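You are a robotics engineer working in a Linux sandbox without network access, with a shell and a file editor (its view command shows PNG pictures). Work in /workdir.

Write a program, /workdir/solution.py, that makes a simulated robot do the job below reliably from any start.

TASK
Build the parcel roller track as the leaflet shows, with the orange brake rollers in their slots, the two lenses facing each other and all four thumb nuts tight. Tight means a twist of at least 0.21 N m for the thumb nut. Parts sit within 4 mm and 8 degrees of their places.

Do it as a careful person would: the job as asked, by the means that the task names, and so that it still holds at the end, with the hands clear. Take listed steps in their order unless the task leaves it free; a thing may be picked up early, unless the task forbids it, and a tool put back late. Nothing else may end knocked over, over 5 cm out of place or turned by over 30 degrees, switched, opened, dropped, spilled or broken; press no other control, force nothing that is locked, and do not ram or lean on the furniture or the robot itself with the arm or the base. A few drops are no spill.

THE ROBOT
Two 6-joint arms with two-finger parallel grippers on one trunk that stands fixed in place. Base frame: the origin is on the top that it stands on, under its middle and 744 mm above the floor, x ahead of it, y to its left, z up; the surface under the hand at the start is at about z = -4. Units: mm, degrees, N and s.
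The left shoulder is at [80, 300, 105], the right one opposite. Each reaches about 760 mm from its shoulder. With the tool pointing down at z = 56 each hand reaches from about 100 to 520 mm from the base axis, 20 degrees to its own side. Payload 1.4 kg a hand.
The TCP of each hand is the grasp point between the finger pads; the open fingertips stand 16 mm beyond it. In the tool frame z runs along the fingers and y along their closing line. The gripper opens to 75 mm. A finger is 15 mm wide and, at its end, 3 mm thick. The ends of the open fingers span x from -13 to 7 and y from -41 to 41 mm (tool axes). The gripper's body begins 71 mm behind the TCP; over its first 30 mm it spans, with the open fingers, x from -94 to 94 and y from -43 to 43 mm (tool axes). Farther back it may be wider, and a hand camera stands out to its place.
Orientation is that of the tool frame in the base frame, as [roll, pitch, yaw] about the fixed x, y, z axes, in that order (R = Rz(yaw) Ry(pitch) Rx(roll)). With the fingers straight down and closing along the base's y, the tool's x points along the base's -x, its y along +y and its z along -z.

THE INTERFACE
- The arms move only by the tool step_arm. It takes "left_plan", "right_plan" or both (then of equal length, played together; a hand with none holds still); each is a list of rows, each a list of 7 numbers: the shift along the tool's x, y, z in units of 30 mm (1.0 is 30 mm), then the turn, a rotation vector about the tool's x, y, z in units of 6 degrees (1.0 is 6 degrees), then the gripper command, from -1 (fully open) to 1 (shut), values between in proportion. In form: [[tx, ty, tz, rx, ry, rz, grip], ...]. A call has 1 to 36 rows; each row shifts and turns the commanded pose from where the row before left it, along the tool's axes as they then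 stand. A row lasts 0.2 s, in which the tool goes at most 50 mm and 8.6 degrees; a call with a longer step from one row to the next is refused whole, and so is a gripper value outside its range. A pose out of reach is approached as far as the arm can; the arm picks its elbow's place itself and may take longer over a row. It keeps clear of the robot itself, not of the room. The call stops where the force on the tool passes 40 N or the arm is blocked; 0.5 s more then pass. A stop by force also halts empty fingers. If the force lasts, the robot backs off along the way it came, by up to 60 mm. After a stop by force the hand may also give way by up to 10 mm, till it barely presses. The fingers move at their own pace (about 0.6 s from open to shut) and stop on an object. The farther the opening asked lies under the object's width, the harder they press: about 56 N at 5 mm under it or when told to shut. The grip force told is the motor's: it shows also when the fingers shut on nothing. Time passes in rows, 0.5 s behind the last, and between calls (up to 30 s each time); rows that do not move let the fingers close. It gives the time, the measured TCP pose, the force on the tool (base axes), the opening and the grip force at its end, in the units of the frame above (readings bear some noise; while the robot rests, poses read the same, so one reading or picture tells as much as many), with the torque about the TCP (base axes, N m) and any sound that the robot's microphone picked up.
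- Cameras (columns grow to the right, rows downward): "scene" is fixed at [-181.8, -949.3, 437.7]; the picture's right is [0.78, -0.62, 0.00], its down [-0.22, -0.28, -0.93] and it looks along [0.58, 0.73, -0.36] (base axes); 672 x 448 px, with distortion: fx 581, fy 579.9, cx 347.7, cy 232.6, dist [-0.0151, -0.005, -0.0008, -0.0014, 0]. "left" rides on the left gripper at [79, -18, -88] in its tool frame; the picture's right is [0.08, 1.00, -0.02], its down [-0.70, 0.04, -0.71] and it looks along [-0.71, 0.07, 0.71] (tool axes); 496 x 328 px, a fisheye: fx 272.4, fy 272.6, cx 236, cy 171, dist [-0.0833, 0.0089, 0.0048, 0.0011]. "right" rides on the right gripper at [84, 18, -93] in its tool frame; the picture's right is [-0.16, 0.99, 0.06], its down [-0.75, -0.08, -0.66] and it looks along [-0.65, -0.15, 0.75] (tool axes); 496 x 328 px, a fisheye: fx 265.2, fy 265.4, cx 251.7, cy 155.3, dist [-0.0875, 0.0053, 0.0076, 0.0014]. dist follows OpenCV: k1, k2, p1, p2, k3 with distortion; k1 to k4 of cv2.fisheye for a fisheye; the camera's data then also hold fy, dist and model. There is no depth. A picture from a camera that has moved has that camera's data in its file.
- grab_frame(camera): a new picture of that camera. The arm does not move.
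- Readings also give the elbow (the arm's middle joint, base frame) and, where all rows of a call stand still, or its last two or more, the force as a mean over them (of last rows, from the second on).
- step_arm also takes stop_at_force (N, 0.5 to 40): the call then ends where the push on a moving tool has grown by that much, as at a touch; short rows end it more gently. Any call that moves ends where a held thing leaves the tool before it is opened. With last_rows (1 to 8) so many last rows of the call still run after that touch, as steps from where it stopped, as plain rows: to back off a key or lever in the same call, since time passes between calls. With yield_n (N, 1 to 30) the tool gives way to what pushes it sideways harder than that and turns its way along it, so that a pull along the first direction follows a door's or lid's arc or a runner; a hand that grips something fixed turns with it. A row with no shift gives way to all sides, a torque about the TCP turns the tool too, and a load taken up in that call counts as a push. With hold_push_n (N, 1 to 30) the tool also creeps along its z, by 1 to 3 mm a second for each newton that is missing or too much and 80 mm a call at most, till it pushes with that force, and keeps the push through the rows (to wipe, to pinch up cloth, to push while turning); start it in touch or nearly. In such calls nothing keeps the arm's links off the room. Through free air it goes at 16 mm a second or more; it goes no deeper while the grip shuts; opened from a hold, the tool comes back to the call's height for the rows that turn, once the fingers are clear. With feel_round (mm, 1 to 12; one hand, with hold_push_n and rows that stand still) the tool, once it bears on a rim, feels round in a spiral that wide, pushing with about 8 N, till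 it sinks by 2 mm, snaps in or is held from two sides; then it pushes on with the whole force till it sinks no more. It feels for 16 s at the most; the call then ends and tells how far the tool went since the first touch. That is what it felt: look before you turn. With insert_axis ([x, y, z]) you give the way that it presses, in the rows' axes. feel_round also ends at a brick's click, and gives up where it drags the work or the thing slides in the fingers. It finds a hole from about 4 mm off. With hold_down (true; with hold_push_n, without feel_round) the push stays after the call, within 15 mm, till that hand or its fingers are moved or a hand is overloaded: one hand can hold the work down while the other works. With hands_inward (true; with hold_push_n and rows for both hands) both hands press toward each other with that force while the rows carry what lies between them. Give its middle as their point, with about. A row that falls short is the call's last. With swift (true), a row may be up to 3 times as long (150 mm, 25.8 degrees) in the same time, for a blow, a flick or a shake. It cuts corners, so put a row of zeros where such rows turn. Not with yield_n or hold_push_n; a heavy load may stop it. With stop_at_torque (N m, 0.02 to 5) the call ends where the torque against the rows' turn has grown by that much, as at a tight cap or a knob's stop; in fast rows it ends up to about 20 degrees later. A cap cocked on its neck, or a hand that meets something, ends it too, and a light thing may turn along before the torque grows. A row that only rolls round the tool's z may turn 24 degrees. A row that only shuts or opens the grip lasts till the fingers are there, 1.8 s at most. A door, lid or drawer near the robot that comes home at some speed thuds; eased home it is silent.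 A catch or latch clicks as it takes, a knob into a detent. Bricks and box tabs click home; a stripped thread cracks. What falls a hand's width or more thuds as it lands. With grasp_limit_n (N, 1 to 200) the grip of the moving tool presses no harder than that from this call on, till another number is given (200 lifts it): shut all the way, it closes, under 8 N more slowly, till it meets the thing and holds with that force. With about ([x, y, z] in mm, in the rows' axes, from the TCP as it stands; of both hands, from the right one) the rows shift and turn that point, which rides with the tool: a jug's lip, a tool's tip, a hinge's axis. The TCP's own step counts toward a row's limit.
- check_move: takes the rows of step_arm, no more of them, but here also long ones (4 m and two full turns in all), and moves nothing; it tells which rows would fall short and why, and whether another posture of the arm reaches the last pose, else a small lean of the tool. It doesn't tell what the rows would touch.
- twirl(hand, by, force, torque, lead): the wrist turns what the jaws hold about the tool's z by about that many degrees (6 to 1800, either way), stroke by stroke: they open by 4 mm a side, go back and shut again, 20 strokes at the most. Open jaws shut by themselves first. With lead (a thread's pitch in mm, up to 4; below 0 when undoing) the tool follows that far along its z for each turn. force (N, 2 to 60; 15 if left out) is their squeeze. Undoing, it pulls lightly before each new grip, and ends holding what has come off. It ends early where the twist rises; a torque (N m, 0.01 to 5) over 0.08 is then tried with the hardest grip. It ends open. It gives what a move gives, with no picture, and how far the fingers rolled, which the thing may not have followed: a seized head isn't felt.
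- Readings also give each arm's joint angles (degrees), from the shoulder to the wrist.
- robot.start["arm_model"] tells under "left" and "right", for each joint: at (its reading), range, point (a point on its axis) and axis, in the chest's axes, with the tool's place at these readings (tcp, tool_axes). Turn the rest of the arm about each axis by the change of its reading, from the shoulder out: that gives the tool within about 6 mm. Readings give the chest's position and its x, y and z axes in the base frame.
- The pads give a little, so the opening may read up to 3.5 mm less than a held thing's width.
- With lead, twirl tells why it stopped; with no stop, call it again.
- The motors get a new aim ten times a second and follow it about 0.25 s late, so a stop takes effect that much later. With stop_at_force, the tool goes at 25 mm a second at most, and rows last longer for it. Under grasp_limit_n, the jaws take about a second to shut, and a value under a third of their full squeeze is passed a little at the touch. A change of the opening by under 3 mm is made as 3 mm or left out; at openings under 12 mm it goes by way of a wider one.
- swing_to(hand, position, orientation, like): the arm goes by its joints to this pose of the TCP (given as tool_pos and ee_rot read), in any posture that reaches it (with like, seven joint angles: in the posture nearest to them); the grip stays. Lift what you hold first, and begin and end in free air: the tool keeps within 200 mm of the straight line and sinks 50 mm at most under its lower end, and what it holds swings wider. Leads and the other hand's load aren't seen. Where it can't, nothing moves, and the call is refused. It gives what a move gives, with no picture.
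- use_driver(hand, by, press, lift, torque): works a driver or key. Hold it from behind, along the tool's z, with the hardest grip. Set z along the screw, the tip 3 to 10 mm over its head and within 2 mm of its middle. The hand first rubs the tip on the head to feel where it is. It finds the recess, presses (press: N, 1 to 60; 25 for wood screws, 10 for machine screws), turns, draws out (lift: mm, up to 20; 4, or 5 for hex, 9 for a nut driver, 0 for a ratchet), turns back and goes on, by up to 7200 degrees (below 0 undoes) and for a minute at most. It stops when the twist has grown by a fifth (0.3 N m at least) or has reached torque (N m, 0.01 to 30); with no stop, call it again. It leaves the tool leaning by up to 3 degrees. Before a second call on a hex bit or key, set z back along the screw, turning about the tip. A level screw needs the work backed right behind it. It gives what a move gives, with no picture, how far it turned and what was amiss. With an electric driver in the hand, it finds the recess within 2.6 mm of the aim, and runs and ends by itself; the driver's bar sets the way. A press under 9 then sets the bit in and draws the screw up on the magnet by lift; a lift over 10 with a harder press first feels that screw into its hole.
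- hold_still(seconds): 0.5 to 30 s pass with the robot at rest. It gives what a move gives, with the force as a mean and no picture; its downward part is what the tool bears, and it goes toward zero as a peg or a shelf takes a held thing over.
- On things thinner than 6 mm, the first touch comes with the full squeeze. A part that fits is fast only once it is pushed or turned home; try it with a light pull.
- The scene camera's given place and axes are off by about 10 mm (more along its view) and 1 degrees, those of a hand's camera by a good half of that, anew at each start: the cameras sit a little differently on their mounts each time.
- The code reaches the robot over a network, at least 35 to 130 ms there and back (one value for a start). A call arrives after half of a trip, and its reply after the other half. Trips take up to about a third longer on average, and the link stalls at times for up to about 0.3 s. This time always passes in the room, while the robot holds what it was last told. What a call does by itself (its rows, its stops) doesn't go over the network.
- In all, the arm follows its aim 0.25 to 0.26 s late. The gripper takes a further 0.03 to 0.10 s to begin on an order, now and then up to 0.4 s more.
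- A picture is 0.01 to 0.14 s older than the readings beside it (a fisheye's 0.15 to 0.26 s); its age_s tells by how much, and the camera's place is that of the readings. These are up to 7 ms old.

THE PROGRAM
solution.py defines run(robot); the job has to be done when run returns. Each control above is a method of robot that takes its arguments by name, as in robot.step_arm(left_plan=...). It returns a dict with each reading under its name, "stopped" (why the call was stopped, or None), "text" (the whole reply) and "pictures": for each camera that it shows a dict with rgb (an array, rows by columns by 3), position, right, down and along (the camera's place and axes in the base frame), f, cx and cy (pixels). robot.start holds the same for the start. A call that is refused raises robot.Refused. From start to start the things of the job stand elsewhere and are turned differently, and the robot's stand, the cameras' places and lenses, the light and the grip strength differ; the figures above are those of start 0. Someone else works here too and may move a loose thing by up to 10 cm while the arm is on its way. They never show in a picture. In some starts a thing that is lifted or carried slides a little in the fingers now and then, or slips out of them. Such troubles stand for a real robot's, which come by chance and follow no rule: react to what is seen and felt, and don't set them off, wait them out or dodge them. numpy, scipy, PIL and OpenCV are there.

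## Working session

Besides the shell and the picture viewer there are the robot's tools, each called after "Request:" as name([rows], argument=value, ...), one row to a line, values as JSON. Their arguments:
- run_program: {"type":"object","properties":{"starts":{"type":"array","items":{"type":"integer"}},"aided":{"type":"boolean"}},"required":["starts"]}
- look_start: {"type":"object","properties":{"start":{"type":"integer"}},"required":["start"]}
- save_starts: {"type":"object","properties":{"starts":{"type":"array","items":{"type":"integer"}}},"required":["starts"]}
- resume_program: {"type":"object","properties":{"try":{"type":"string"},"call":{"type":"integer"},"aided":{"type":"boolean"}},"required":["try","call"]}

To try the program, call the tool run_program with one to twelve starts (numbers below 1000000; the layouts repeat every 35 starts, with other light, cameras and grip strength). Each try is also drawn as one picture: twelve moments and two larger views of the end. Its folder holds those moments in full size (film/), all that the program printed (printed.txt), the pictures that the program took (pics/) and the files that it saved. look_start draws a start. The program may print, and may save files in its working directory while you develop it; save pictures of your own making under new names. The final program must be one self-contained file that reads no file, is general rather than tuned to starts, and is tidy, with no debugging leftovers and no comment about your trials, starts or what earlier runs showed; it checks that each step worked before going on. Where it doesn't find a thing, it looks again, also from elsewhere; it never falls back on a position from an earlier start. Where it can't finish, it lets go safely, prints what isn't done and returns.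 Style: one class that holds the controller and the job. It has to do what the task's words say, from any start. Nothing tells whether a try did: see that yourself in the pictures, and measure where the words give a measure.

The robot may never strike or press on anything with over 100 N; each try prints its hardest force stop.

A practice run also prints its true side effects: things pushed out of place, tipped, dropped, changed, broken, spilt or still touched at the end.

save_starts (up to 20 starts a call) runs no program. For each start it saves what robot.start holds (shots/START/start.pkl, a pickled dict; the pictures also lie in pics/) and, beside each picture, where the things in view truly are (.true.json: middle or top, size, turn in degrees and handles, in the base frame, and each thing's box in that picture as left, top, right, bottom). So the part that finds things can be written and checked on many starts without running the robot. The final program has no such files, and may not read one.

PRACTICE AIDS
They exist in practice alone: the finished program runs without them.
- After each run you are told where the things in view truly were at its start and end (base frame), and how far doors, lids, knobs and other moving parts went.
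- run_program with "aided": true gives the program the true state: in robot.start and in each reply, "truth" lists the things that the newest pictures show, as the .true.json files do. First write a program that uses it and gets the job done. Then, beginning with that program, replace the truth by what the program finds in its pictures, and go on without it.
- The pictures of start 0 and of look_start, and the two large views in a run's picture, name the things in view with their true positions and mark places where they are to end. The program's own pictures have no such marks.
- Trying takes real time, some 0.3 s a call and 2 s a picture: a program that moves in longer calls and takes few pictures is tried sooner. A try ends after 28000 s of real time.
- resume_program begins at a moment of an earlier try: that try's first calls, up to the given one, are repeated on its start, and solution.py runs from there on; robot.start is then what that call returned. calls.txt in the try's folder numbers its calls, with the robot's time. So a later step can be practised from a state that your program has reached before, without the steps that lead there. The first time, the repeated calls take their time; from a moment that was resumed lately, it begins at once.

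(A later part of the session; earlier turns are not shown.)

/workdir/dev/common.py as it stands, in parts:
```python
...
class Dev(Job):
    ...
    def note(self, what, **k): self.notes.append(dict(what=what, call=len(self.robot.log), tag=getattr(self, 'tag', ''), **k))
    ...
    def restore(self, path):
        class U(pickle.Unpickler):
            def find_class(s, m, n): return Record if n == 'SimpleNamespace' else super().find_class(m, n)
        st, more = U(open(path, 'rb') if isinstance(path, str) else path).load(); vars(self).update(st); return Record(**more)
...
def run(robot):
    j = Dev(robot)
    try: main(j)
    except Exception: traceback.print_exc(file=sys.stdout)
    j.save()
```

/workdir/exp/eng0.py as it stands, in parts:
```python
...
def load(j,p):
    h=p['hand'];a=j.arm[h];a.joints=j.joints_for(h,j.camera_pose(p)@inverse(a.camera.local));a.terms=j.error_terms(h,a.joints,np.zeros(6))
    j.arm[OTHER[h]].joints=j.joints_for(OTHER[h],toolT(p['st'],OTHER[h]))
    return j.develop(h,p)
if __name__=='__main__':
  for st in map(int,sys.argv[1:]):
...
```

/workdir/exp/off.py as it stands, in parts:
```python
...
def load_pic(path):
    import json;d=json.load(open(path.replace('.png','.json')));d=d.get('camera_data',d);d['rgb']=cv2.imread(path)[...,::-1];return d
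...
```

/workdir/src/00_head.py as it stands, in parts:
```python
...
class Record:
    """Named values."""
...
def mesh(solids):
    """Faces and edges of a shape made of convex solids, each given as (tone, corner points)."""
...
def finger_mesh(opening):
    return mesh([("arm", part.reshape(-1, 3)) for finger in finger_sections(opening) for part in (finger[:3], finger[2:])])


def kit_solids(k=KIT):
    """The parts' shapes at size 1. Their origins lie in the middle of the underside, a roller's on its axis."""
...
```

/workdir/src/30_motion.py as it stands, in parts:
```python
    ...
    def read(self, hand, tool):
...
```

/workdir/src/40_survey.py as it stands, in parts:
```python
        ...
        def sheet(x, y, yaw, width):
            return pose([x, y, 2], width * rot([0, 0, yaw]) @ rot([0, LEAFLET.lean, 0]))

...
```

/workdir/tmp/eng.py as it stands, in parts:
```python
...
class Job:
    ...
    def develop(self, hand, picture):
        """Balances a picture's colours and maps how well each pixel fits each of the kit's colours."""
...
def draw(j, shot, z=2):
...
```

```bash
cd /workdir; cut -c1-100 runs/022_start1/say.txt | grep -v -E "wrench|stroke|  nut|EXTRA|at grip|width|held|hover| in \[" | sed -n '95,230p' | sed -e 's/sd \[[^]]*\]//' -e 's/  */ /g' | cut -c1-90
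```

```text
441 set [-0.3 -0. 17.8 -0.3 -0.1 16. ] sh [0.62 0.69] [-0.7 0.5 0.9 -0.3 0.2 -0.5] 
443 in2 [-1.4 0.6 1.2 -1.4 1. 0.2] sh [0.62 0.69] [-0.7 0.5 0.9 -0.3 0.2 -0.5] 
446 down [-0.9 0.4 1.5 -0.9 0.2 0. ] sh [0.61 0.72] [-0.7 0.4 1. -0.2 0.2 -0.6]
449 after 0.78 [ 0.76 -0.37 -1.78 -0.06 0.36 -0.12] [-1.33 -2.22] base [ 1.03 -22.84 0. 0.
449 == roller right 6.48 [ 0. 0. -1.] [-0. 0. 10.] [ 242.82 -273.21] to [-54. 0.] True t 7
464 near [ 4. -1.7 22.2 4.1 -4. 23.7] sh [0.72 0. ] [ 0.1 0.3 -0. -0.2 0.7 0.2]
472 set [ 3. -0.6 16.3 3. -0.1 18. ] sh [0.51 0.62] [ 0.2 0.3 -0.1 -0.3 0.6 0.2] 
474 in2 [-3.7 0.2 8.5 -3.7 -0.2 5.8] sh [0.51 0.62] [ 0.2 0.3 -0.1 -0.3 0.6 0.2] [0
476 near [-1.3 -0.1 9.5 -1.7 0.6 19.8] sh [0.6 0.58] [ 0.3 0.3 -0.1 0.2 -3.7 0.1]
484 set [-0.3 0.9 12. -0.3 1.3 14.7] sh [0.67 0.59] [ 0.2 0.3 -0.2 -0.4 -4.4 0.2] 
486 in2 [-2.6 0.7 2.5 -2.6 0.8 -0.6] sh [0.67 0.59] [ 0.2 0.3 -0.2 -0.4 -4.4 0.2] [1
489 down [-0.8 0.6 2.2 -0.8 -0. -0.4] sh [0.74 0.56] [ 0.4 0.2 -0.1 -0.7 -4.7 -0. ]
492 after 0.93 [-0.81 -0.16 0.02 -0.07 0.01 0.08] [0.04 0.01] base [ 1.19 -22.39 0. 0. 
492 == roller left 6.54 [ 0. 0. -1.] [-0. 0. 10.] [229.81 406.49] to [-126. 0.] True t 866
508 near [ 0.2 -0.2 19. 0.2 -0.7 18.3] sh [0.61 0.47] [ 0.1 -0.5 -1.9 -0.1 0.1 -0.3]
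515 set [ 0. 0.5 17.1 0. 0.7 16.1] sh [0.59 0.57] [ 0.1 -0.5 -1.8 0. 0.1 -0.3] 
517 in2 [ 0.5 -0.5 1.6 0.5 -1.1 1.6] sh [0.59 0.57] [ 0.1 -0.5 -1.8 0. 0.1 -0.3] 
520 down [-0.1 -0. 1.8 -0.1 -1.3 -0.7] sh [0.54 0.54] [ 0.3 -0.7 -2.1 0.2 0.8 -0.8]
523 after 0.78 [ 1.33 -0.11 -1.01 -0.41 0.5 0.11] [-0.38 -1.63] base [ 1.73 -22.9 0. 0. 
523 == brake left 6.28 [ 0. 0. -1.] [-0. 0. 10.] [235.92 228. ] to [90. 0.] True t 922.3
539 near [ 5.5 1.3 24.1 5.6 -0.5 21.2] sh [0.87 0.58] [ 0.3 -0.2 -3. -0.3 -0. 0.3]
547 set [ 6. 0.5 24.1 6.1 -0.1 22. ] sh [0.86 0.66] [ 0.3 -0.2 -3.1 -0.3 0. 0.3] 
549 in2 [ 5.8 0.9 21.9 6. -1.6 16.8] sh [0.86 0.66] [ 0.3 -0.2 -3.1 -0.3 0. 0.3] 
551 near [ 4.9 -0.2 24. 5. 0.4 18. ] sh [0.91 0.66] [ 0.3 -0.2 -3.1 -0.4 0.6 0.3]
559 set [ 5.4 0.6 23.9 5.5 -0.1 18.7] sh [0.92 0.69] [ 0.3 -0.3 -3.1 -0.5 0.6 0.3] 
561 in2 [ 3.5 -0.4 22.2 3.5 0.3 17.8] sh [0.92 0.69] [ 0.3 -0.3 -3.1 -0.5 0.6 0.3] 
563 near [ 5.1 0.1 24. 5.2 -1.6 20.5] sh [0.88 0.66] [ 0.3 -0.3 -3.1 -0.5 1. 0.3]
571 set [ 4.7 -0.5 23.8 4.7 -0.7 21.2] sh [0.88 0.66] [ 0.3 -0.3 -3. -0.5 1.1 0.3] 
573 in2 [ 5.1 0.1 21.7 5.3 -2.1 16.6] sh [0.88 0.66] [ 0.3 -0.3 -3. -0.5 1.1 0.3] 
575 near [ 5.2 -0.5 24. 5.2 0.4 19.5] sh [0.9 0.65] [ 0.2 -0.3 -3. -0.5 1.8 0.2]
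583 set [ 6.2 -0. 24.4 6.3 -0.2 20. ] sh [0.89 0.68] [ 0.2 -0.3 -3. -0.4 1.8 0.2] 
585 in2 [ 6.8 0.7 15.1 7. 0.9 9.2] sh [0.89 0.68] [ 0.2 -0.3 -3. -0.4 1.8 0.2] 
587 near [-1.6 0.3 13.4 -1.5 1.3 9.3] sh [0.56 0.66] [ 0.3 -0.2 -2.8 -0.8 4.3 -0.3]
591 set [-0.1 1.4 15.8 -0.1 1.1 14.2] sh [0.45 0.66] [ 0.2 -0.2 -2.7 -1. 4.5 -0.3] 
593 in2 [-1.1 0.2 4.6 -1.1 0.3 5.3] sh [0.45 0.66] [ 0.2 -0.2 -2.7 -1. 4.5 -0.3] 
596 down [-1. 1. 8.5 -0.7 -0.5 0.4] sh [0.7 0.67] [-0.3 -0.2 -3. -0.3 7.9 0.4]
598 down [-0.8 1. 8.8 -0.4 -0.6 0.2] sh [0.72 0.67] [-0.5 -0.2 -2.9 -0.4 8.1 0.4]
600 near [-0.3 1.9 11.2 -0.3 2.5 12.7] sh [0.74 0.69] [-0.5 -0.2 -2.9 -0.4 8.1 0.3]
608 set [ 0.8 0.2 13.4 0.8 0.2 14.2] sh [0.74 0.67] [-0.7 -0.3 -2.7 -0.5 8.3 0.3] 
610 in2 [0.2 0.9 0.5 0.2 0.7 0.4] sh [0.74 0.67] [-0.7 -0.3 -2.7 -0.5 8.3 0.3] [-0.1,
613 down [-1. -0.5 1.3 -1. 0.5 -0. ] sh [0.81 0.67] [-0.8 -0.2 -2.7 -0.6 8.6 0.5]
616 after 0.89 [-1.84 -0.13 0.07 -0.22 -0.78 -0.24] [-0.9 1.04] base [ 1.8 -25.02 0. 0. 
616 == brake left 7.09 [ 0. 0. -1.] [-0. 0. 10.] [231.58 346.6 ] to [18. 0.] True t 1071.2
633 near [ 3.4 1.8 23.4 3.3 4.2 24. ] sh [0.82 0.54] [-1. -0.3 0.2 0.1 -0.6 -0.3]
641 set [ 2.7 0. 20.6 2.7 -0.5 22.4] sh [0.8 0.61] [-1. -0.3 0.3 0.1 -0.7 -0.3] 
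643 in2 [ 0.7 -0.8 15.9 0.7 -1.5 17.9] sh [0.8 0.61] [-1. -0.3 0.3 0.1 -0.7 -0.3] [-
645 near [ 2.3 -2.4 16.7 2.1 -0.3 21.7] sh [0.82 0.62] [-0.6 -0.4 0.6 -0.3 -2.9 0.3]
653 set [ 2.5 -0. 17.6 2.5 -0.3 21.4] sh [0.83 0.63] [-0.5 -0.4 0.6 -0.3 -3. 0.3] 
655 in2 [ 0.6 -0.8 13.1 0.6 -1.2 12.4] sh [0.83 0.63] [-0.5 -0.4 0.6 -0.3 -3. 0.3] [3
657 unconfirmed brake 0.0
658 near [-0.3 -0.2 7.5 -1.9 -1. 28.8] sh [0.87 0.63] [ 0.2 -0.3 -0.1 -1.4 -11.5 
661 set [ 0.4 0.6 15.8 0.4 0.8 12.8] sh [0.88 0.55] [ 0.2 -0.3 -0.1 -0.2 -11.5 
663 in2 [ 1.3 -0.2 2.4 1.3 0.2 2.3] sh [0.88 0.55] [ 0.2 -0.3 -0.1 -0.2 -11.5 
666 down [ 2.2 -0.2 2.6 2.2 -0.4 2. ] sh [0.87 0.53] [ 0.3 -0.3 0. 0.1 -11.3 
668 down [ 2.4 -0.1 2.6 2.4 -0.3 1.9] sh [0.84 0.53] [ 0.3 -0.3 0. 0.3 -11.2 
670 near [-1.5 0.1 17.8 -1.5 -1.1 19. ] sh [0.89 0.63] [ 0.2 -0.3 -0.3 1. -11.9 
678 set [ 0.1 -0.9 17.2 0. -1.4 12.9] sh [0.89 0.55] [ -0.5 -0.3 -0.5 3.1 -12.8 
680 in2 [ 0.8 -0.6 1.2 0.8 -0.5 0.7] sh [0.89 0.55] [ -0.5 -0.3 -0.5 3.1 -12.8 0
683 down [ 1. -0.1 0.8 1. -0.9 1.2] sh [0.87 0.54] [ -0.7 -0.3 -0.2 3.4 -12.7 
686 after 0.9 [-2.55 -0.45 1.36 -0.1 -0.07 -0.35] [1.27 1.44] base [ 1.63 -20.85 0. 0. 
686 == bar left 4.08 [ 0.1 0. -0.99] [-0.94 0. 20.2 ] [409.74 173.46] to [ 0. 69.] True t 
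701 near [ 0.6 -0.8 47. -0. -0.8 49.4] sh [0.57 0.62] [ 0.1 0.1 -1.5 -0. -0.3 -0.5]
704 other [ 0. -2.3 49.2 0.7 -2.2 49.2] sh [0.68 0.36] [ 1.4 -0. -0.8 -0.2 0.1 -0.3
707 set [-0.7 0.2 38.2 -0.2 0.2 39.4] sh [0.52 0.61] [ 1.4 0. -0.9 -0.1 0.1 -0.2] 
710 in2 [ 0.8 -0.4 23.7 1.2 -0.4 27.8] sh [0.51 0.61] [ 1.4 0.1 -1.1 -0.1 -0.2 -0.3] 
713 down [ 0.1 -1.8 -1. 1.4 -1.8 1.2] sh [0.48 0.74] [ 1.4 0.1 -1.2 0.1 -0.3 -0.2]
716 after 0.57 [ 0. -0.36 -0.18 0.11 -0.06 0.26] [-0.34 -0.01] base [ 2.01 -22.3 0. 0. 
716 == bar right 4.16 [ 0. 0. -1.] [-0. 0. 20.26] [ 432.6 -217.79] to [ 0. -69.] True t 12
734 near [ 1.9 0.6 46.3 4.7 0.7 46.5] sh [0.64 0.64] [ 0.1 -0. -1.1 0.5 -0.3 0.1]
737 other [ 1.9 2.9 46.2 4.4 2.9 49.2] sh [0.46 0.43] [ 2.4 0.2 0.2 0.7 -0.7 0.2
741 set [ 0.2 0. 38.6 0.2 0. 38.4] sh [0.66 0.58] [ 2.8 0.2 0.1 0.6 -0.8 0.3] 
744 in2 [ 2. 2.1 34.1 3.4 2.1 37.5] sh [0.6 0.6] [ 2.7 0.2 -0.2 0.5 -0.8 0.4] [1
746 near [ 0.7 1.6 42.9 -1.7 1.5 42.4] sh [0.61 0.51] [ 2.7 0.1 -0.4 0.6 -0.8 0.4]
749 other [ 0.4 1.1 43.8 -1.7 1. 41.3] sh [0.55 0.41] [ 2. 0.1 -0.6 0.6 -0.4 0.3
757 set [-0.6 0.5 43.1 0. 0.5 37.7] sh [0.65 0.48] [ 1.9 0.1 -0.8 0.6 -0.4 0.3] 
760 in2 [-0.3 -0.9 23.6 -1.2 -0.9 22.5] sh [0.69 0.75] [ 1.8 0. -0.9 0.6 -0.5 0.3] 
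763 down [-1.5 -1. 6. -0.6 -1. 4.1] sh [0.59 0.54] [ 1.9 -0. -0.7 0.6 -0.6 0.3]
765 down [-0.9 -0.9 5.7 0.1 -0.9 4.1] sh [0.58 0. ] [ 1.9 -0. -0.7 0.6 -0.6 0.3]
767 near [-0.3 0.7 43.6 -0.7 0.7 42.3] sh [0.68 0.52] [ 1.9 -0. -0.8 0.4 -0.6 0.4]
770 other [-0.5 0.5 43.6 -1.2 0.5 43.5] sh [0.6 0.45] [ 1.8 0.1 -0.2 0.5 -0.8 0.4
777 set [ 0.9 0. 42.6 0.9 0. 39.8] sh [0.59 0.48] [ 1.7 0.1 -0.3 0.5 -0.8 0.5] 
780 in2 [ 0.4 -0.1 22.2 -0.3 -0.1 23. ] sh [0.68 0.67] [ 1.7 0. -0.6 0.5 -0.9 0.5] 
783 down [-1.1 1.2 0.3 -0. 1.2 2.2] sh [0.67 0.61] [ 1.7 -0. -0.6 0.5 -0.9 0.5]
786 after 0.63 [-0. -0.47 -0.37 0.13 0.06 -0.16] [-0.22 -0.53] base [ 2.33 -23.41 0. 0. 
786 == nut left 1.86 [ 0. 0. -1.] [-0. 0. 22.26] [258.84 472.83] to [-156. -69.] True t 13
803 near [ 0.8 -0.3 23.9 0.8 -0.3 23.9] sh [0.7 0.5] [ 1.3 -0.3 0.3 0.1 -0.5 0. ] [
805 set [ 0. -0.3 19.2 0.3 -0.1 18.5] sh [0.69 0.44] [ 1.5 -0.3 0.2 -0.1 -0.6 0.1] 
807 in2 [-0.8 0.3 8.4 -0.6 0.5 8.4] sh [0.69 0.44] [ 1.5 -0.3 0.2 -0.1 -0.6 0.1] 
810 down [-1. 0.3 8.5 -1. 0.4 8.4] sh [0.71 0.49] [ 1.2 -0.3 0.3 -0.3 -0.5 0.1]
813 after 0.63 [-0.46 -1.11 -0.4 0.37 0.15 -0. ] [8.33 8.26] base [ 2.92 -22.12 0. 0. 
914 == nut right 1.7 [ 0. 0. -1.] [-0. 0. 22.26] [ 499.96 -467.69] to [156. -69.] True t 1
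934 near [ 0.9 0.9 25.1 1. 0.6 25.2] sh [0.76 0.36] [ 1.1 -0. -0.2 -0.2 0.4 -0. ]
941 set [-0.1 0.2 21.2 0.1 -0.1 20.3] sh [0.82 0. ] [ 1.1 -0. -0.1 -0.3 0.4 0. ] 
943 in2 [-0.7 -0.6 8.7 -0.7 -0.6 8.6] sh [0.82 0. ] [ 1.1 -0. -0.1 -0.3 0.4 0. ] 
946 down [ 0.2 -0.9 8.4 0.1 -0.8 8.4] sh [0.82 0.35] [ 1.1 -0.1 -0. -0.3 0.3 0.1]
949 after 0.61 [ 0.37 -0.44 -0.19 -0.27 -0.02 -0.01] [8.42 8.43] base [ 1.34 -23.11 0. 0. 
1059 == nut right 2.08 [ 0.1 0. -0.99] [-1.15 0. 22.2 ] [ 500.12 -287.67] to [156. 69.] Tr
1078 near [ 1.2 -1.2 25.1 1.3 -1.2 25.1] sh [0.86 0.45] [ 1. -0.3 0.9 -0.6 0.4 -0.1
1081 set [ 0.2 -0.1 18.6 0.1 -0.1 18.3] sh [0.84 0.43] [ 1. -0.3 0.8 -0.6 0.4 -0.1]
1083 in2 [ 0.5 -2.5 13.4 0.7 -2.5 13.3] sh [0.84 0.43] [ 1. -0.3 0.8 -0.6 0.4 -0.1] [
1085 near [ 0.4 2. 22.6 0.3 2. 22.8] sh [0.82 0.38] [ 1.1 -0.3 0.8 -0.7 0.3 -0.1
1089 set [-0.1 0.7 18.8 0.5 0.7 18.6] sh [0.86 0.37] [ 1.2 -0.4 0.7 -0.7 0.2 -0.1]
1091 in2 [-0.8 1.2 7.7 -0.6 1.2 8. ] sh [0.86 0.37] [ 1.2 -0.4 0.7 -0.7 0.2 -0.1] [
1094 down [-1. 1.6 7.2 -0.9 1.6 7.4] sh [0.83 0.48] [ 1.2 -0.4 0.6 -0.7 0.3 -0.1
1097 after 0.73 [-0.46 -1.07 0.52 -0.26 -0.03 0.03] [7.89 7.9 ] base [ 2.61 -23.21 0. 0. 
1193 == nut left 2.15 [ 0. 0. -1.] [-0. 0. 22.26] [401.93 505.72] to [-156. 69.] True t 22
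1212 near [ 2.1 0.7 23.5 2.1 0.7 23.3] sh [0.82 0.48] [ 2.9 -0.1 0.4 0.2 -0.3 -0.1
1217 set [-0.1 0.2 19.5 0.2 0.2 19.1] sh [0.8 0.5] [ 2.9 -0.1 0.4 0.2 -0.2 -0.1] [
1219 in2 [ 0.3 -0. 7.9 0.3 -0.1 7.8] sh [0.8 0.5] [ 2.9 -0.1 0.4 0.2 -0.2 -0.1] [1.
1222 down [ 0.1 -1.1 7.5 -0.1 -1.1 7.8] sh [0.78 0.46] [ 2.8 -0.2 0.5 0.3 -0.7 -0.2
1225 after 0.76 [ 0.28 -0.89 1.3 -0.17 -0.18 -0.02] [9.12 9.2 ] base [ 2.57 -23.03 0. 0. 
1326 lens 0 0.61 [-0.23 1.53 -1.44 0. ]
1326 == reflector left 1.92 [-0. -0.41 -0.91] [ 0. 2.85 43.25] [583.63 373.01] to [391.9 1
1346 == reflector left 2.62 [ 0. 0. -1.] [-0. -0. 43.86] [390.96 139.7 ] to [-185. 69.] Tr
1362 near [ 0.3 -0.1 34.1 0.2 0.1 34.2] sh [0.7 0.38] [ 0.1 -0.6 -0.7 -0.6 -0.1 0.3
1369 set [-0.5 -0.3 29.5 -0.5 0.2 30. ] sh [0.81 0.35] [ 0.1 -0.6 -1. -1.2 -0.3 0.3]
1371 in2 [ 0.3 -0.4 13.9 0.3 -0.4 13.9] sh [0.81 0.35] [ 0.1 -0.6 -1. -1.2 -0.3 0.3] [
1374 down [ 0.1 -1.1 1.6 0.1 -0.8 1.6] sh [0.72 0.45] [ 0.1 -0.8 -0.6 -1.8 -0.3 0.2
1377 after 0.88 [ 0.63 0.88 1.63 -0.64 -0.12 -0.04] [1.61 1.66] base [ 3.8 -25.43 0. 0. 
1377 == sensor left 5.49 [-0. -0. -1.] [ 0. 0. 43.85] [474.28 343.12] to [-185. -69.] True
1392 near [ 0.6 -0.6 33.5 0.6 -0.4 33.5] sh [0.76 0.35] [ 0.3 -0.3 -0.7 -0.9 -0.5 0. 
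1399 set [ 0.1 0.2 30.6 0.1 0.1 30.4] sh [0.73 0.38] [ 0.4 -0.3 -0.7 -0.6 -0.5 0.1]
1401 in2 [ 0.5 -0.7 13.2 0.5 -0.6 13.3] sh [0.73 0.38] [ 0.4 -0.3 -0.7 -0.6 -0.5 0.1] [
1404 down [ 0.6 -2.5 1.4 0.6 -2.4 1.4] sh [0.8 0.47] [ 0.3 -0.3 -0.6 -0.8 -0.4 0.3
1407 after 0.89 [ 0.04 -1.36 1.27 0.61 -0. 0.28] [1.27 1.27] base [ 3.62 -25.78 0. 0. 
1407 == stop right 0.8 [ 0. 0. -1.] [-0. 0. 66.41] [ 234.17 -554.34] to [186. 0.] True t 2
1424 near [ 1.7 -0.6 29.6 1.8 -1.9 30. ] sh [0.71 0.62] [ 0.7 -0.6 1. -0.3 -0.4 0.2
1431 set [-0.2 -0.1 26.5 -0.2 -0.3 24.9] sh [0.59 0.44] [ 0.7 -0.7 1.4 -0.4 -0.5 0.2]
1433 in2 [ 0.1 -0.5 8.3 0.1 -0.5 7.8] sh [0.59 0.44] [ 0.7 -0.7 1.4 -0.4 -0.5 0.2]
1436 down [-0.2 -0.3 2.4 -0.2 -0.4 2.3] sh [0.66 0.63] [ 0.5 -0.8 1.4 -0.5 -0.5 0.1
1439 after 0.81 [-0.07 -0.08 0.43 -0.23 0.07 -0.05] [0.49 0.37] base [ 3.76 -25.48 0. 0. 
1441 real 3452.49 cpu 173.47
```

```bash
cd /workdir; grep -E "wrench|stroke|  nut|EXTRA" runs/022_start1/say.txt | cut -c1-130 | sed -n '1,60p' | sed -e 's/  */ /g'
```

```text
813 == strokes left [ 0. 0. -1.] [-215. -465.]
819 stroke False 250.0 [ 2.93 0.3 1.6 -0. -1.3 -1.52] 26.2
825 nut 0.69 7.05 [ 2.15 -21.99 0. 0. 0. 0. ]
828 stroke False 500.0 [ 3.27 0.97 0.56 0.23 -1.24 -1.13] 28.1
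834 nut 0.68 6.14 [ 2.01 -22.22 0. 0. 0. 0.04]
837 stroke False 750.0 [ 2.46 0.99 0.34 0.16 -0.93 -1.08] 26.2
843 nut 0.64 5.39 [ 1.81 -22.3 0. 0. 0. 0.05]
846 stroke False 1000.0 [ 2.74 0.74 0.66 0.11 -1.12 -1.17] 28.1
852 nut 0.71 4.54 [ 1.7 -22.32 0. 0. 0. 0.07]
854 stroke False 1250.0 [ 3.25 0.94 0.44 0.31 -1.14 -1.47] 26.0
860 nut 0.73 3.58 [ 1.66 -22.41 0. 0. 0. 0.06]
862 stroke False 1500.0 [ 2.71 0.98 0.55 0.25 -0.94 -1.16] 28.1
868 nut 0.71 2.92 [ 1.52 -22.44 0. 0. 0. 0.09]
871 stroke False 1750.0 [ 1.2 1.29 0.53 0.26 -0.41 -1.3 ] 26.2
877 nut 0.7 2.14 [ 1.46 -22.53 0. 0. 0. 0.09]
881 stroke False 2000.0 [ 1.64 1.53 1.34 0.29 -0.73 -1.32] 28.1
887 nut 0.73 1.24 [ 1.27 -22.39 0. 0. 0. 0.09]
890 wrench [-0.1, 0.17, 0.04] [0.3, 1.1, 1.0] [ 0.07 0.23 -0.12 -0.15 -0. 1.35]
891 wrench [-0.16, 0.2, 0.04] [0.9, 2.4, 0.5] [ 0.23 0.29 -0.15 -0.12 -0.01 1.53]
892 wrench [0.26, 0.14, 0.04] [-0.2, 1.0, 2.7] [ 0.06 0.45 -0.27 0.03 -0.03 1.4 ]
893 wrench [0.08, 0.22, 0.05] [0.2, 1.6, 1.6] [ 0.02 0.45 -0.28 0.02 -0. 1.48]
894 wrench [-0.06, 0.34, 0.04] [0.3, 1.6, 1.2] [ 0.13 0.48 -0.29 0.07 0.09 1.61]
896 stroke False 2250.0 [ 8.21 -0.03 0.48 0.19 -2.46 -0.91] 26.6
902 nut 0.78 0.58 [ 1.31 -22.42 0. 0. 0. 0.1 ]
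905 wrench [-0.03, -0.03, 0.36] [-1.3, 1.9, 1.7] [ 0.24 0.45 -0.21 -0.18 -0.01 2.47]
906 wrench [-0.35, -0.21, 0.44] [-1.7, 2.9, 1.5] [ 0.32 0.54 -0.35 -0.26 0.03 2.87]
907 wrench [0.4, -0.03, 0.5] [-2.2, -0.4, 1.9] [ 0.11 0.62 -0.41 -0.27 -0.08 3.26]
908 wrench [0.28, 0.04, 0.54] [-2.0, -0.2, 1.0] [ 0.22 0.7 -0.46 -0.31 -0.09 3.87]
909 wrench [0.18, -0.01, 0.55] [-0.7, 0.9, 1.6] [ 0.1 0.78 -0.51 -0.27 -0.09 3.95]
910 wrench [0.28, 0.01, 0.59] [-1.9, -1.3, 1.6] [ 0.04 0.74 -0.5 -0.3 -0.09 4.1 ]
913 nut 0.73 0.28 [ 1.29 -22.58 0. 0. 0. 0.1 ]
949 == strokes right [-0.1 0. -0.99] [ -85. -345.]
957 stroke False 260.0 [-0.53 1.76 1.43 0.43 0.37 -0.38] 28.1
963 nut 0.76 7.13 [ 1.61 -23.09 0. 0. 0. 0.19]
967 stroke False 520.0 [-0.43 0.78 0.68 0.19 0.06 -1.63] 27.0
973 nut 0.8 6.7 [ 1.8 -22.9 0. 0. 0. 0.27]
977 stroke False 780.0 [-0.17 0.53 0.22 0.1 0.04 -1.06] 26.4
983 nut 0.77 5.54 [ 1.7 -22.95 0. 0. 0. 0.28]
987 stroke False 1040.0 [-0.03 1.12 1.55 0.39 0.36 -0.46] 28.1
993 nut 0.79 4.51 [ 1.78 -22.92 0. 0. 0. 0.26]
997 stroke False 1300.0 [ 0.1 0.99 1.35 0.18 0.06 -1.28] 27.2
1003 nut 0.8 3.6 [ 1.83 -22.92 0. 0. 0. 0.29]
1007 stroke False 1560.0 [-0.35 1.85 0.89 0.4 0.33 -1.36] 26.0
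1013 nut 0.8 2.89 [ 1.75 -23.05 0. 0. 0. 0.31]
1017 stroke False 1820.0 [ 0.09 0.29 1. 0.06 0.12 -1.33] 27.9
1023 nut 0.79 1.84 [ 1.88 -23.21 0. 0. 0. 0.29]
1027 stroke False 2080.0 [-0.52 1.5 0.97 0.57 0.17 -1.29] 27.7
1033 nut 0.79 0.95 [ 1.65 -23.2 0. 0. 0. 0.3 ]
1036 wrench [-0.37, 0.2, 0.06] [0.6, -0.6, 2.8] [-0.05 0.16 -0.2 -0.12 -0. 1.07]
1037 wrench [-0.19, -0.11, 0.07] [-1.6, -0.1, 1.9] [ 0.15 0.23 -0.22 -0.21 0.17 1.82]
1038 wrench [-0.34, 0.15, 0.08] [0.6, 0.9, 2.6] [ 0.12 0.51 -0.22 -0.19 0.18 1.38]
1039 wrench [-0.13, 0.0, 0.09] [-1.7, -0.6, 2.4] [ 0.16 0.52 -0.27 -0.13 0.21 1.32]
1040 wrench [0.0, 0.36, 0.06] [2.2, -1.3, 3.0] [-0.03 0.4 -0.31 -0.08 0.2 0.83]
1042 EXTRA step_arm {'stopped': 'stopped in row 23 (right hand): the torque grew by the amount asked; the commanded pose is now th
1043 stroke True 2340.0 [ -1.86 -0.54 1.64 -1.14 0.96 -94.51] 26.8
1048 nut 0.79 0.41 [ 1.59 -23.14 0. 0. 0. 0.3 ]
1051 wrench [-0.06, 0.31, 0.44] [3.3, -1.9, 0.0] [ 0.28 0.13 -0.26 -0.22 0.03 2.3 ]
1052 wrench [-0.16, -0.06, 0.42] [-0.7, -1.5, 1.4] [ 0.3 0.5 -0.56 -0.22 -0.23 2.78]
1053 wrench [0.19, -0.12, 0.48] [1.4, -2.2, 1.0] [ 0.31 0.65 -0.64 -0.26 -0.21 3.18]
1054 wrench [0.19, -0.09, 0.54] [0.6, -2.5, 1.0] [ 0.25 0.5 -0.57 -0.27 -0.22 3. ]
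```

```bash
cd /workdir; cat exp/off.py | head -90; python3 - <<'E'
import pickle,numpy as np
np.set_printoptions(precision=1,suppress=True,linewidth=200)
r=pickle.load(open('runs/022_start1/rec.pkl','rb'))
L=r['log']
for i in list(range(534,550)):
    n,k,rep=L[i]
    if isinstance(rep,dict) and 'left_tool_pos' in rep: print(i+1,n,[a for a in k if 'plan' in a or a=='hand'],rep['left_tool_pos'],rep['left_joint angles'],rep['left_ft_force'],rep['left_torque'], rep['text'][:0])
print(L[548][2]['text'][:900])
E
ls runs/022_start1/pics | wc -l; ls runs/022_start1/pics | sed -n 1,5p
```

```text
import glob,pickle,sys
_s=''.join(open(f).read() for f in sorted(glob.glob('src/*.py')))+open('dev/common.py').read()+open('dev/aid.py').read()
open('tmp/eng.py','w').write(_s);exec(compile(_s,'tmp/eng.py','exec'))
def job(st): return Dev(Record(start=pickle.load(open(f'shots/{st}/start.pkl','rb')),Refused=KeyError))
def things(s):
    import json;best=[]
    for c in ('scene','left','right'):
        for t in json.load(open(f'shots/{s}/pics/000_{c}.true.json'))['things']:
            if not any(b['name']==t['name'] and b['centre']==t['centre'] for b in best): best.append(t)
    return best
def load_pic(path):
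    import json;d=json.load(open(path.replace('.png','.json')));d=d.get('camera_data',d);d['rgb']=cv2.imread(path)[...,::-1];return d
def shot_of(j,path,width=None):
    h='left' if 'left' in path else 'right';p=load_pic(path)
    if width is not None:j.arm[h].width=width
    j.read(h,j.camera_pose(p)@inverse(j.arm[h].camera.local));return j.develop(h,p)
SV=[0,1,4,6,8,10,13,14,15,16,18,23]
def album(st,run='021'):
    al,start=pickle.load(open(glob.glob(f'runs/{run}_start{st}/album.pkl')[0],'rb'));j=Dev(Record(start=start,Refused=KeyError));shots=[]
    for h,p,T,W in al:
        for o in HANDS: j.arm[o].width=W[o];j.read(o,T[o])
        shots.append(j.develop(h,p))
    return j,shots
def calibrated(st):
    j,shots=album(st);j.restore(f'tmp/cp_0000_cal{st}.pkl')
    j.prepare(shots)
    return j,shots
def par(f,L):
    from multiprocessing import Pool
    cv2.setNumThreads(1)
    return list(Pool(2).imap(f,L))
def surveyed(st,name='all'):
    j,shots=album(st);H={h:j.arm[h].hull for h in HANDS};j.restore(f'tmp/cp_0000_{name}{st}.pkl')
    for h in HANDS:j.arm[h].hull=H[h]
    j.prepare(shots)
    return j,shots
def topview(j,shots,label='',level=0.0):
    for s in shots:
        for k in range(3): s.layers[k]=np.ascontiguousarray(s.rgb[...,k])
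    im=np.dstack([j.gather(shots,k,j.grid(BENCH,level)) for k in (2,1,0)])
    im=(np.clip(im/200,0,1)**.8*255).astype(np.uint8).copy()
    for p,F in j.scenery():
        if p.parent in HANDS: continue
        c=apply(F,j.scale_of(p)*p.mesh.corners)[:,:2];c=((c-[BENCH[0][0],BENCH[1][0]])/CELL)[:,::-1]
        cv2.polylines(im,[cv2.convexHull(np.round(c).astype(np.int32))],True,(255,0,255),1)
    im=im[::-1,::-1].copy();cv2.putText(im,str(label),(5,20),0,.7,(0,255,255),2);return im
def sheet(R,cols,path='tmp/a.png'):
    R=list(R)+[R[0]*0]*(-len(R)%cols);cv2.imwrite(path,np.vstack([np.hstack(R[i:i+cols]) for i in range(0,len(R),cols)]))
def rel_err(j,T,p):
    b=[t for t in T if t['name']=='track base'][0];Bt=pose([*b['centre'][:2],0],rot([0,0,b['yaw']]))
    tr=[apply(inverse(Bt),t['centre'])[:2] for t in T if KN[t['name']]==p.kind];q=(inverse(j.where(j.base))@j.where(p))[:2,3]
    return min([np.linalg.norm(q-c) for c in tr],default=-1)
535 step_arm ['left_plan'] [202.5, -125.7, 90.4] [76.7, 35.3, 0.0, 66.2, 75.3, 89.3, -102.0] [-0.3, -1.4, -1.1] [0.07, 0.02, -0.02] 
536 swing_to ['hand'] [202.9, -125.6, 90.4] [76.7, 35.3, 0.0, 66.2, 75.3, 89.3, -102.0] [-0.7, 0.2, -1.1] [-0.02, -0.02, -0.02] 
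538 step_arm ['left_plan'] [211.1, -125.4, 75.4] [75.9, 35.3, 0.0, 69.8, 71.1, 89.9, -101.7] [1.2, -1.5, 0.2] [-0.01, -0.01, -0.03] 
540 step_arm ['left_plan'] [211.0, -125.7, 75.0] [75.8, 35.4, 0.0, 69.7, 71.2, 89.6, -101.8] [0.7, -1.2, 0.8] [0.07, -0.12, 0.02] 
541 step_arm ['left_plan'] [211.1, -125.2, 75.0] [75.8, 35.4, 0.0, 69.7, 71.4, 89.6, -102.3] [0.0, -0.5, 0.7] [0.03, -0.17, 0.02] 
543 step_arm ['left_plan'] [211.5, -125.2, 74.8] [75.7, 35.4, 0.0, 69.7, 71.4, 89.6, -102.3] [0.1, 1.0, 0.5] [0.06, -0.13, 0.01] 
544 step_arm ['left_plan'] [211.4, -125.3, 74.8] [75.7, 35.7, 0.0, 69.2, 71.9, 89.6, -102.4] [-1.0, 1.4, 1.0] [0.05, -0.19, 0.05] 
545 step_arm ['left_plan'] [211.4, -125.4, 74.8] [75.7, 35.9, 0.0, 68.8, 72.2, 89.6, -102.4] [-0.9, 0.3, 1.1] [0.08, -0.18, 0.01] 
546 step_arm ['left_plan'] [211.4, -125.5, 74.7] [75.7, 36.0, 0.0, 68.7, 72.3, 89.5, -102.4] [-0.7, -0.1, 0.9] [0.04, -0.17, -0.01] 
547 step_arm ['left_plan'] [211.3, -125.6, 74.7] [75.7, 36.1, 0.0, 68.6, 72.3, 89.5, -102.4] [0.5, 0.2, 1.0] [0.05, -0.15, -0.05] 
548 step_arm ['left_plan'] [211.4, -125.5, 74.0] [75.7, 36.2, 0.0, 68.6, 72.3, 89.5, -102.5] [-1.0, 0.8, 0.8] [0.09, -0.14, 0.02] 
549 step_arm ['left_plan'] [209.0, -126.3, 72.4] [76.4, 33.3, 0.0, 73.9, 67.0, 90.5, -101.2] [-0.5, 2.2, 3.4] [0.02, -0.24, 0.07] 
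550 step_arm ['left_plan'] [209.2, -126.2, 73.8] [76.3, 35.5, 0.0, 69.9, 71.2, 90.5, -102.3] [-0.5, -0.1, -0.4] [0.02, -0.14, -0.03] 
t: 970.6
left_tool_pos: [209.0, -126.3, 72.4]
left_ee_rot: [174.4, -1.6, 2.5]
left_ft_force: [-0.5, 2.2, 3.4]
left_torque: [0.02, -0.24, 0.07]
left_width: 27.6
left_grasp_force: 50.9
left_joint angles: [76.4, 33.3, 0.0, 73.9, 67.0, 90.5, -101.2]
left_elbow: [99.0, 139.9, 325.9]
right_tool_pos: [230.5, -345.5, 412.7]
right_ee_rot: [176.2, 66.4, 160.3]
right_ft_force: [-1.3, -0.6, -0.2]
right_torque: [-0.03, 0.04, 0.01]
right_width: 32.7
right_grasp_force: 0.1
right_joint angles: [-15.0, -35.3, 0.0, 74.1, 74.8, 90.5, 1.9]
right_elbow: [-68.0, -265.9, 320.0]
left joints allow a turn about the tool's z of: [10.0, -230.0]
chest position: [-0.0, -0.0, 105.0]
chest axes: [[1.0, 0.0, 0.0], [0.0, 1.0, 0.0], [0.0, 0.0, 1.0]]
660
000_left.json
000_left.png
000_right.json
000_right.png
000_scene.json
```

```bash
cd /workdir; cat dev/aid.py; sed -n 536,541p runs/022_start1/calls.txt | cut -c1-200; ls runs/022_start1/pics | sed -n 7,12p; cat runs/022_start1/pics/001_left.json | cut -c1-600; cat tools/mont.py
```

```text
def from_truth(j, tr, sd=1.0):
    b = [t for t in tr if t['name'] == 'track base'][0]
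    j.mean[:2] = b['size'][0] / 400, b['foot_top_z'][0]; j.cov[:2, :2] = np.diag([.001, .3]) ** 2
    for t in tr:
        k = KN[t['name']]; z = t['centre'][2] - j.bench if k in ('roller', 'brake') else t['foot_top_z'][0] - j.bench if k == 'stop' else 0
        yaw = t['yaw'] + (90 if k in ('roller', 'brake', 'stop', 'sensor') else -90 if k == 'reflector' else 0)
        j.parts.append(j.new_thing(k, None, pose([*t['centre'][:2], z], rot([0, 0, yaw])), np.array([.3, .3, .4 if z else 0, 0, 0, .3]) * sd))


def draw(j, shot, z=2):
    im = (np.clip(shot.rgb / np.percentile(shot.rgb, 98), 0, 1) ** 0.8 * 255).astype(np.uint8)[..., ::-1]; im = cv2.resize(im, None, fx=z, fy=z, interpolation=cv2.INTER_CUBIC)
    st = j.stage(shot)
    for t, _ in st:
        l = j.outline(shot, t, st) if t.kind != 'arm' else None
        if l is None: continue
        for p in l.pixels: cv2.circle(im, tuple(np.round(((p + .5) * z - .5) * 4).astype(int)), 3, (255, 0, 255), -1, cv2.LINE_AA, 2)
    return im


def aided_start(j):
    from_truth(j,j.robot.start['truth']);j.base=j.parts[0];B=j.where(j.base)
    x=max(j.where(p)[0,3] for p in j.parts if p.kind=='bar')
    j.furniture.append(j.new_thing('arm',None,pose([x+70,B[1,3],0],B[:3,:3]@rot([0,0,90])),[0]*6));j.furniture[0].mesh=mesh([('arm',np.vstack([box((0,150),(-230,230),[0]),box((110,150),(-230,230),[300])]))])
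    j.furniture.append(j.new_thing('arm',None,np.eye(4),[0]*6));j.furniture[1].mesh=mesh([('arm',box((-150,90),(-60,60),(0,500)))])
    for h in HANDS:j.rest(h)
    for h in HANDS:
        for x,d,el,az in((0,330,55,None),(-150,200,60,-60),(-260,200,80,30),(-300,170,50,-50),(-100,200,85,None)):
            q=j.viewpoint(h,apply(B,[x*SIDE[h],0,20]),d,el,None if az is None else az*SIDE[h])
            if q is not None: j.travel(h,q);j.look(h)
        j.rest(h)
536 951.2 s swing_to
537 951.3 s grab_frame
538 953.8 s step_arm
539 953.9 s grab_frame
540 955.8 s step_arm
541 957.4 s step_arm
009_left.json
009_left.png
012_left.json
012_left.png
016_left.json
016_left.png
import sys,cv2,numpy as np
# usage: mont.py out cols scale files...
out,cols,sc=sys.argv[1],int(sys.argv[2]),float(sys.argv[3])
ims=[]
for f in sys.argv[4:]:
    im=cv2.imread(f)
    if "ROT" in __import__("os").environ: im=im[::-1,::-1]
    g=np.percentile(im,99.5)
    im=(np.clip(im/g,0,1)**0.75*255).astype(np.uint8)
    im=cv2.resize(im,None,fx=sc,fy=sc,interpolation=cv2.INTER_CUBIC)
    cv2.putText(im,f[-34:],(3,12),0,0.4,(0,255,255),1)
    ims.append(im)
h=max(i.shape[0] for i in ims);w=max(i.shape[1] for i in ims)
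rows=(len(ims)+cols-1)//cols
M=np.zeros((rows*h,cols*w,3),np.uint8)
for k,i in enumerate(ims): M[k//cols*h:k//cols*h+i.shape[0],k%cols*w:k%cols*w+i.shape[1]]=i
cv2.imwrite(out,M)cat: runs/022_start1/pics/001_left.json: No such file or directory
```

```bash
cd /workdir; cat > exp/ov.py <<'E'
# overlay viewer: ov.py run cols zoom call call ... (calls: nearest picture at or before; a-b ranges); env RAW=1 no overlay
exec(open('exp/off.py').read())
import os
class Run:
    def __init__(s,run):
        s.dir='runs/'+run;s.r=pickle.load(open(s.dir+'/rec.pkl','rb'));s.snaps=[n for n in s.r['notes'] if n['what']=='snap']
        cps=sorted(glob.glob(s.dir+'/cp_*.pkl'));st=int(run.split('start')[1].split('_')[0])
        s.j=j=Dev.__new__(Dev);j.notes=[];j.out=sys.stdout;j.robot=Record(log=[]);j.restore(cps[0]);j.reply={}
        s.pics=sorted((p for p in glob.glob(s.dir+'/pics/*.png') if not os.path.basename(p).startswith('000')),key=lambda p:int(os.path.basename(p).split('_')[0]))
        j.meshes={k:mesh(v) for k,v in kit_solids().items()};j.report=lambda *a:None
    def at(s,call,after=True):
        k=max(i for i,n in enumerate(s.snaps) if n['call']<=call);n=s.snaps[k];j=s.j
        j.parts=[]
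        for kind,par_,local,delta in n['parts']:
            j.parts.append(Record(kind=kind,parent=j.parts[0] if par_=='base' else par_,local=local,delta=delta,mesh=j.meshes[kind],share=None,sides=np.zeros(4)))
        j.base=j.parts[0];m=n.get('after',n['mean']) if after else n['mean']
        j.mean=m.copy();j.cov=n['cov'].astype(float) if 'cov' in n else np.eye(len(m))*1e-4
        for (h,a),x,w in zip(j.arm.items(),n['stance'],n['widths']): a.joints,a.sag,a.play=x;a.width=w;a.fingers.mesh=finger_mesh(round(w))
        path=[p for p in s.pics if int(os.path.basename(p).split('_')[0])==n['call']+int(os.environ.get('N0',0))][0]
        s.note=n;return j.develop(n['hand'],load_pic(path))
if __name__=='__main__' and 'ov.py' in sys.argv[0]:
    R=Run(sys.argv[1]);cols,z=int(sys.argv[2]),float(sys.argv[3]);ims=[]
    calls=[]
    for a in sys.argv[4:]:
        calls+=[n['call'] for n in R.snaps if int(a.split('-')[0])<=n['call']<=int(a.split('-')[1])] if '-' in a else [int(a)]
    for c in calls:
        sh=R.at(c)
        if os.environ.get('RAW'): R.j.parts=[];R.j.furniture=[]
        R.j.furniture=[];im=draw(R.j,sh,z)[::-1,::-1].copy();cv2.putText(im,f"{R.note['call']} {sh.hand}",(4,16),0,.55,(0,255,255),1);ims.append(im)
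    sheet(ims,cols)
E
grep -n "def stance" -A16 src/40_survey.py; OMP_NUM_THREADS=1 python3 exp/ov.py 022_start1 2 1.3 539 551 554 359
```

```text
12:    def stance(self):
13-        return [(arm.joints, arm.sag, arm.play, arm.fingers.mesh) for arm in self.arm.values()]
14-
15-    def take_stance(self, stance):
16-        for arm, state in zip(self.arm.values(), stance):
17-            arm.joints, arm.sag, arm.play, arm.fingers.mesh = state
18-            self.loosen(arm.slack, SLACK, keep=0.0)
19-
20-    def prepare(self, shots):
21-        """Notes where the pictures were taken from and which of their pixels the robot and the leaflets leave free."""
22-        for shot in shots:
23-            with self.recalled(shot):
24-                shot.camera = self.where(self.arm[shot.hand].camera)
25-                blinds = [(thing, frame) for thing, frame in self.stage(shot) if thing.kind == "arm"]
26-            pixels = np.moveaxis(np.indices(shot.valid.shape)[::-1, 2::4, 2::4], 0, -1)
27-            hidden = self.cast(blinds, self.rays(shot.lens, pixels).reshape(-1, 3)).thing.reshape(pixels.shape[:2]) >= 0
28-            hidden = cv2.dilate(hidden.astype(np.float32), np.ones((3, 3)))Traceback (most recent call last):
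  File "/workdir/exp/ov.py", line 27, in <module>
    sh=R.at(c)
  File "/workdir/exp/ov.py", line 19, in at
    path=[p for p in s.pics if int(os.path.basename(p).split('_')[0])==n['call']+int(os.environ.get('N0',0))][0]
         ~~~~~~~~~~~~~~~~~~~~~~~~~~~~~~~~~~~~~~~~~~~~~~~~~~~~~~~~~~~~~~~~~~~~~~~~~~~~~~~~~~~~~~~~~~~~~~~~~~~~^^^
IndexError: list index out of range
```

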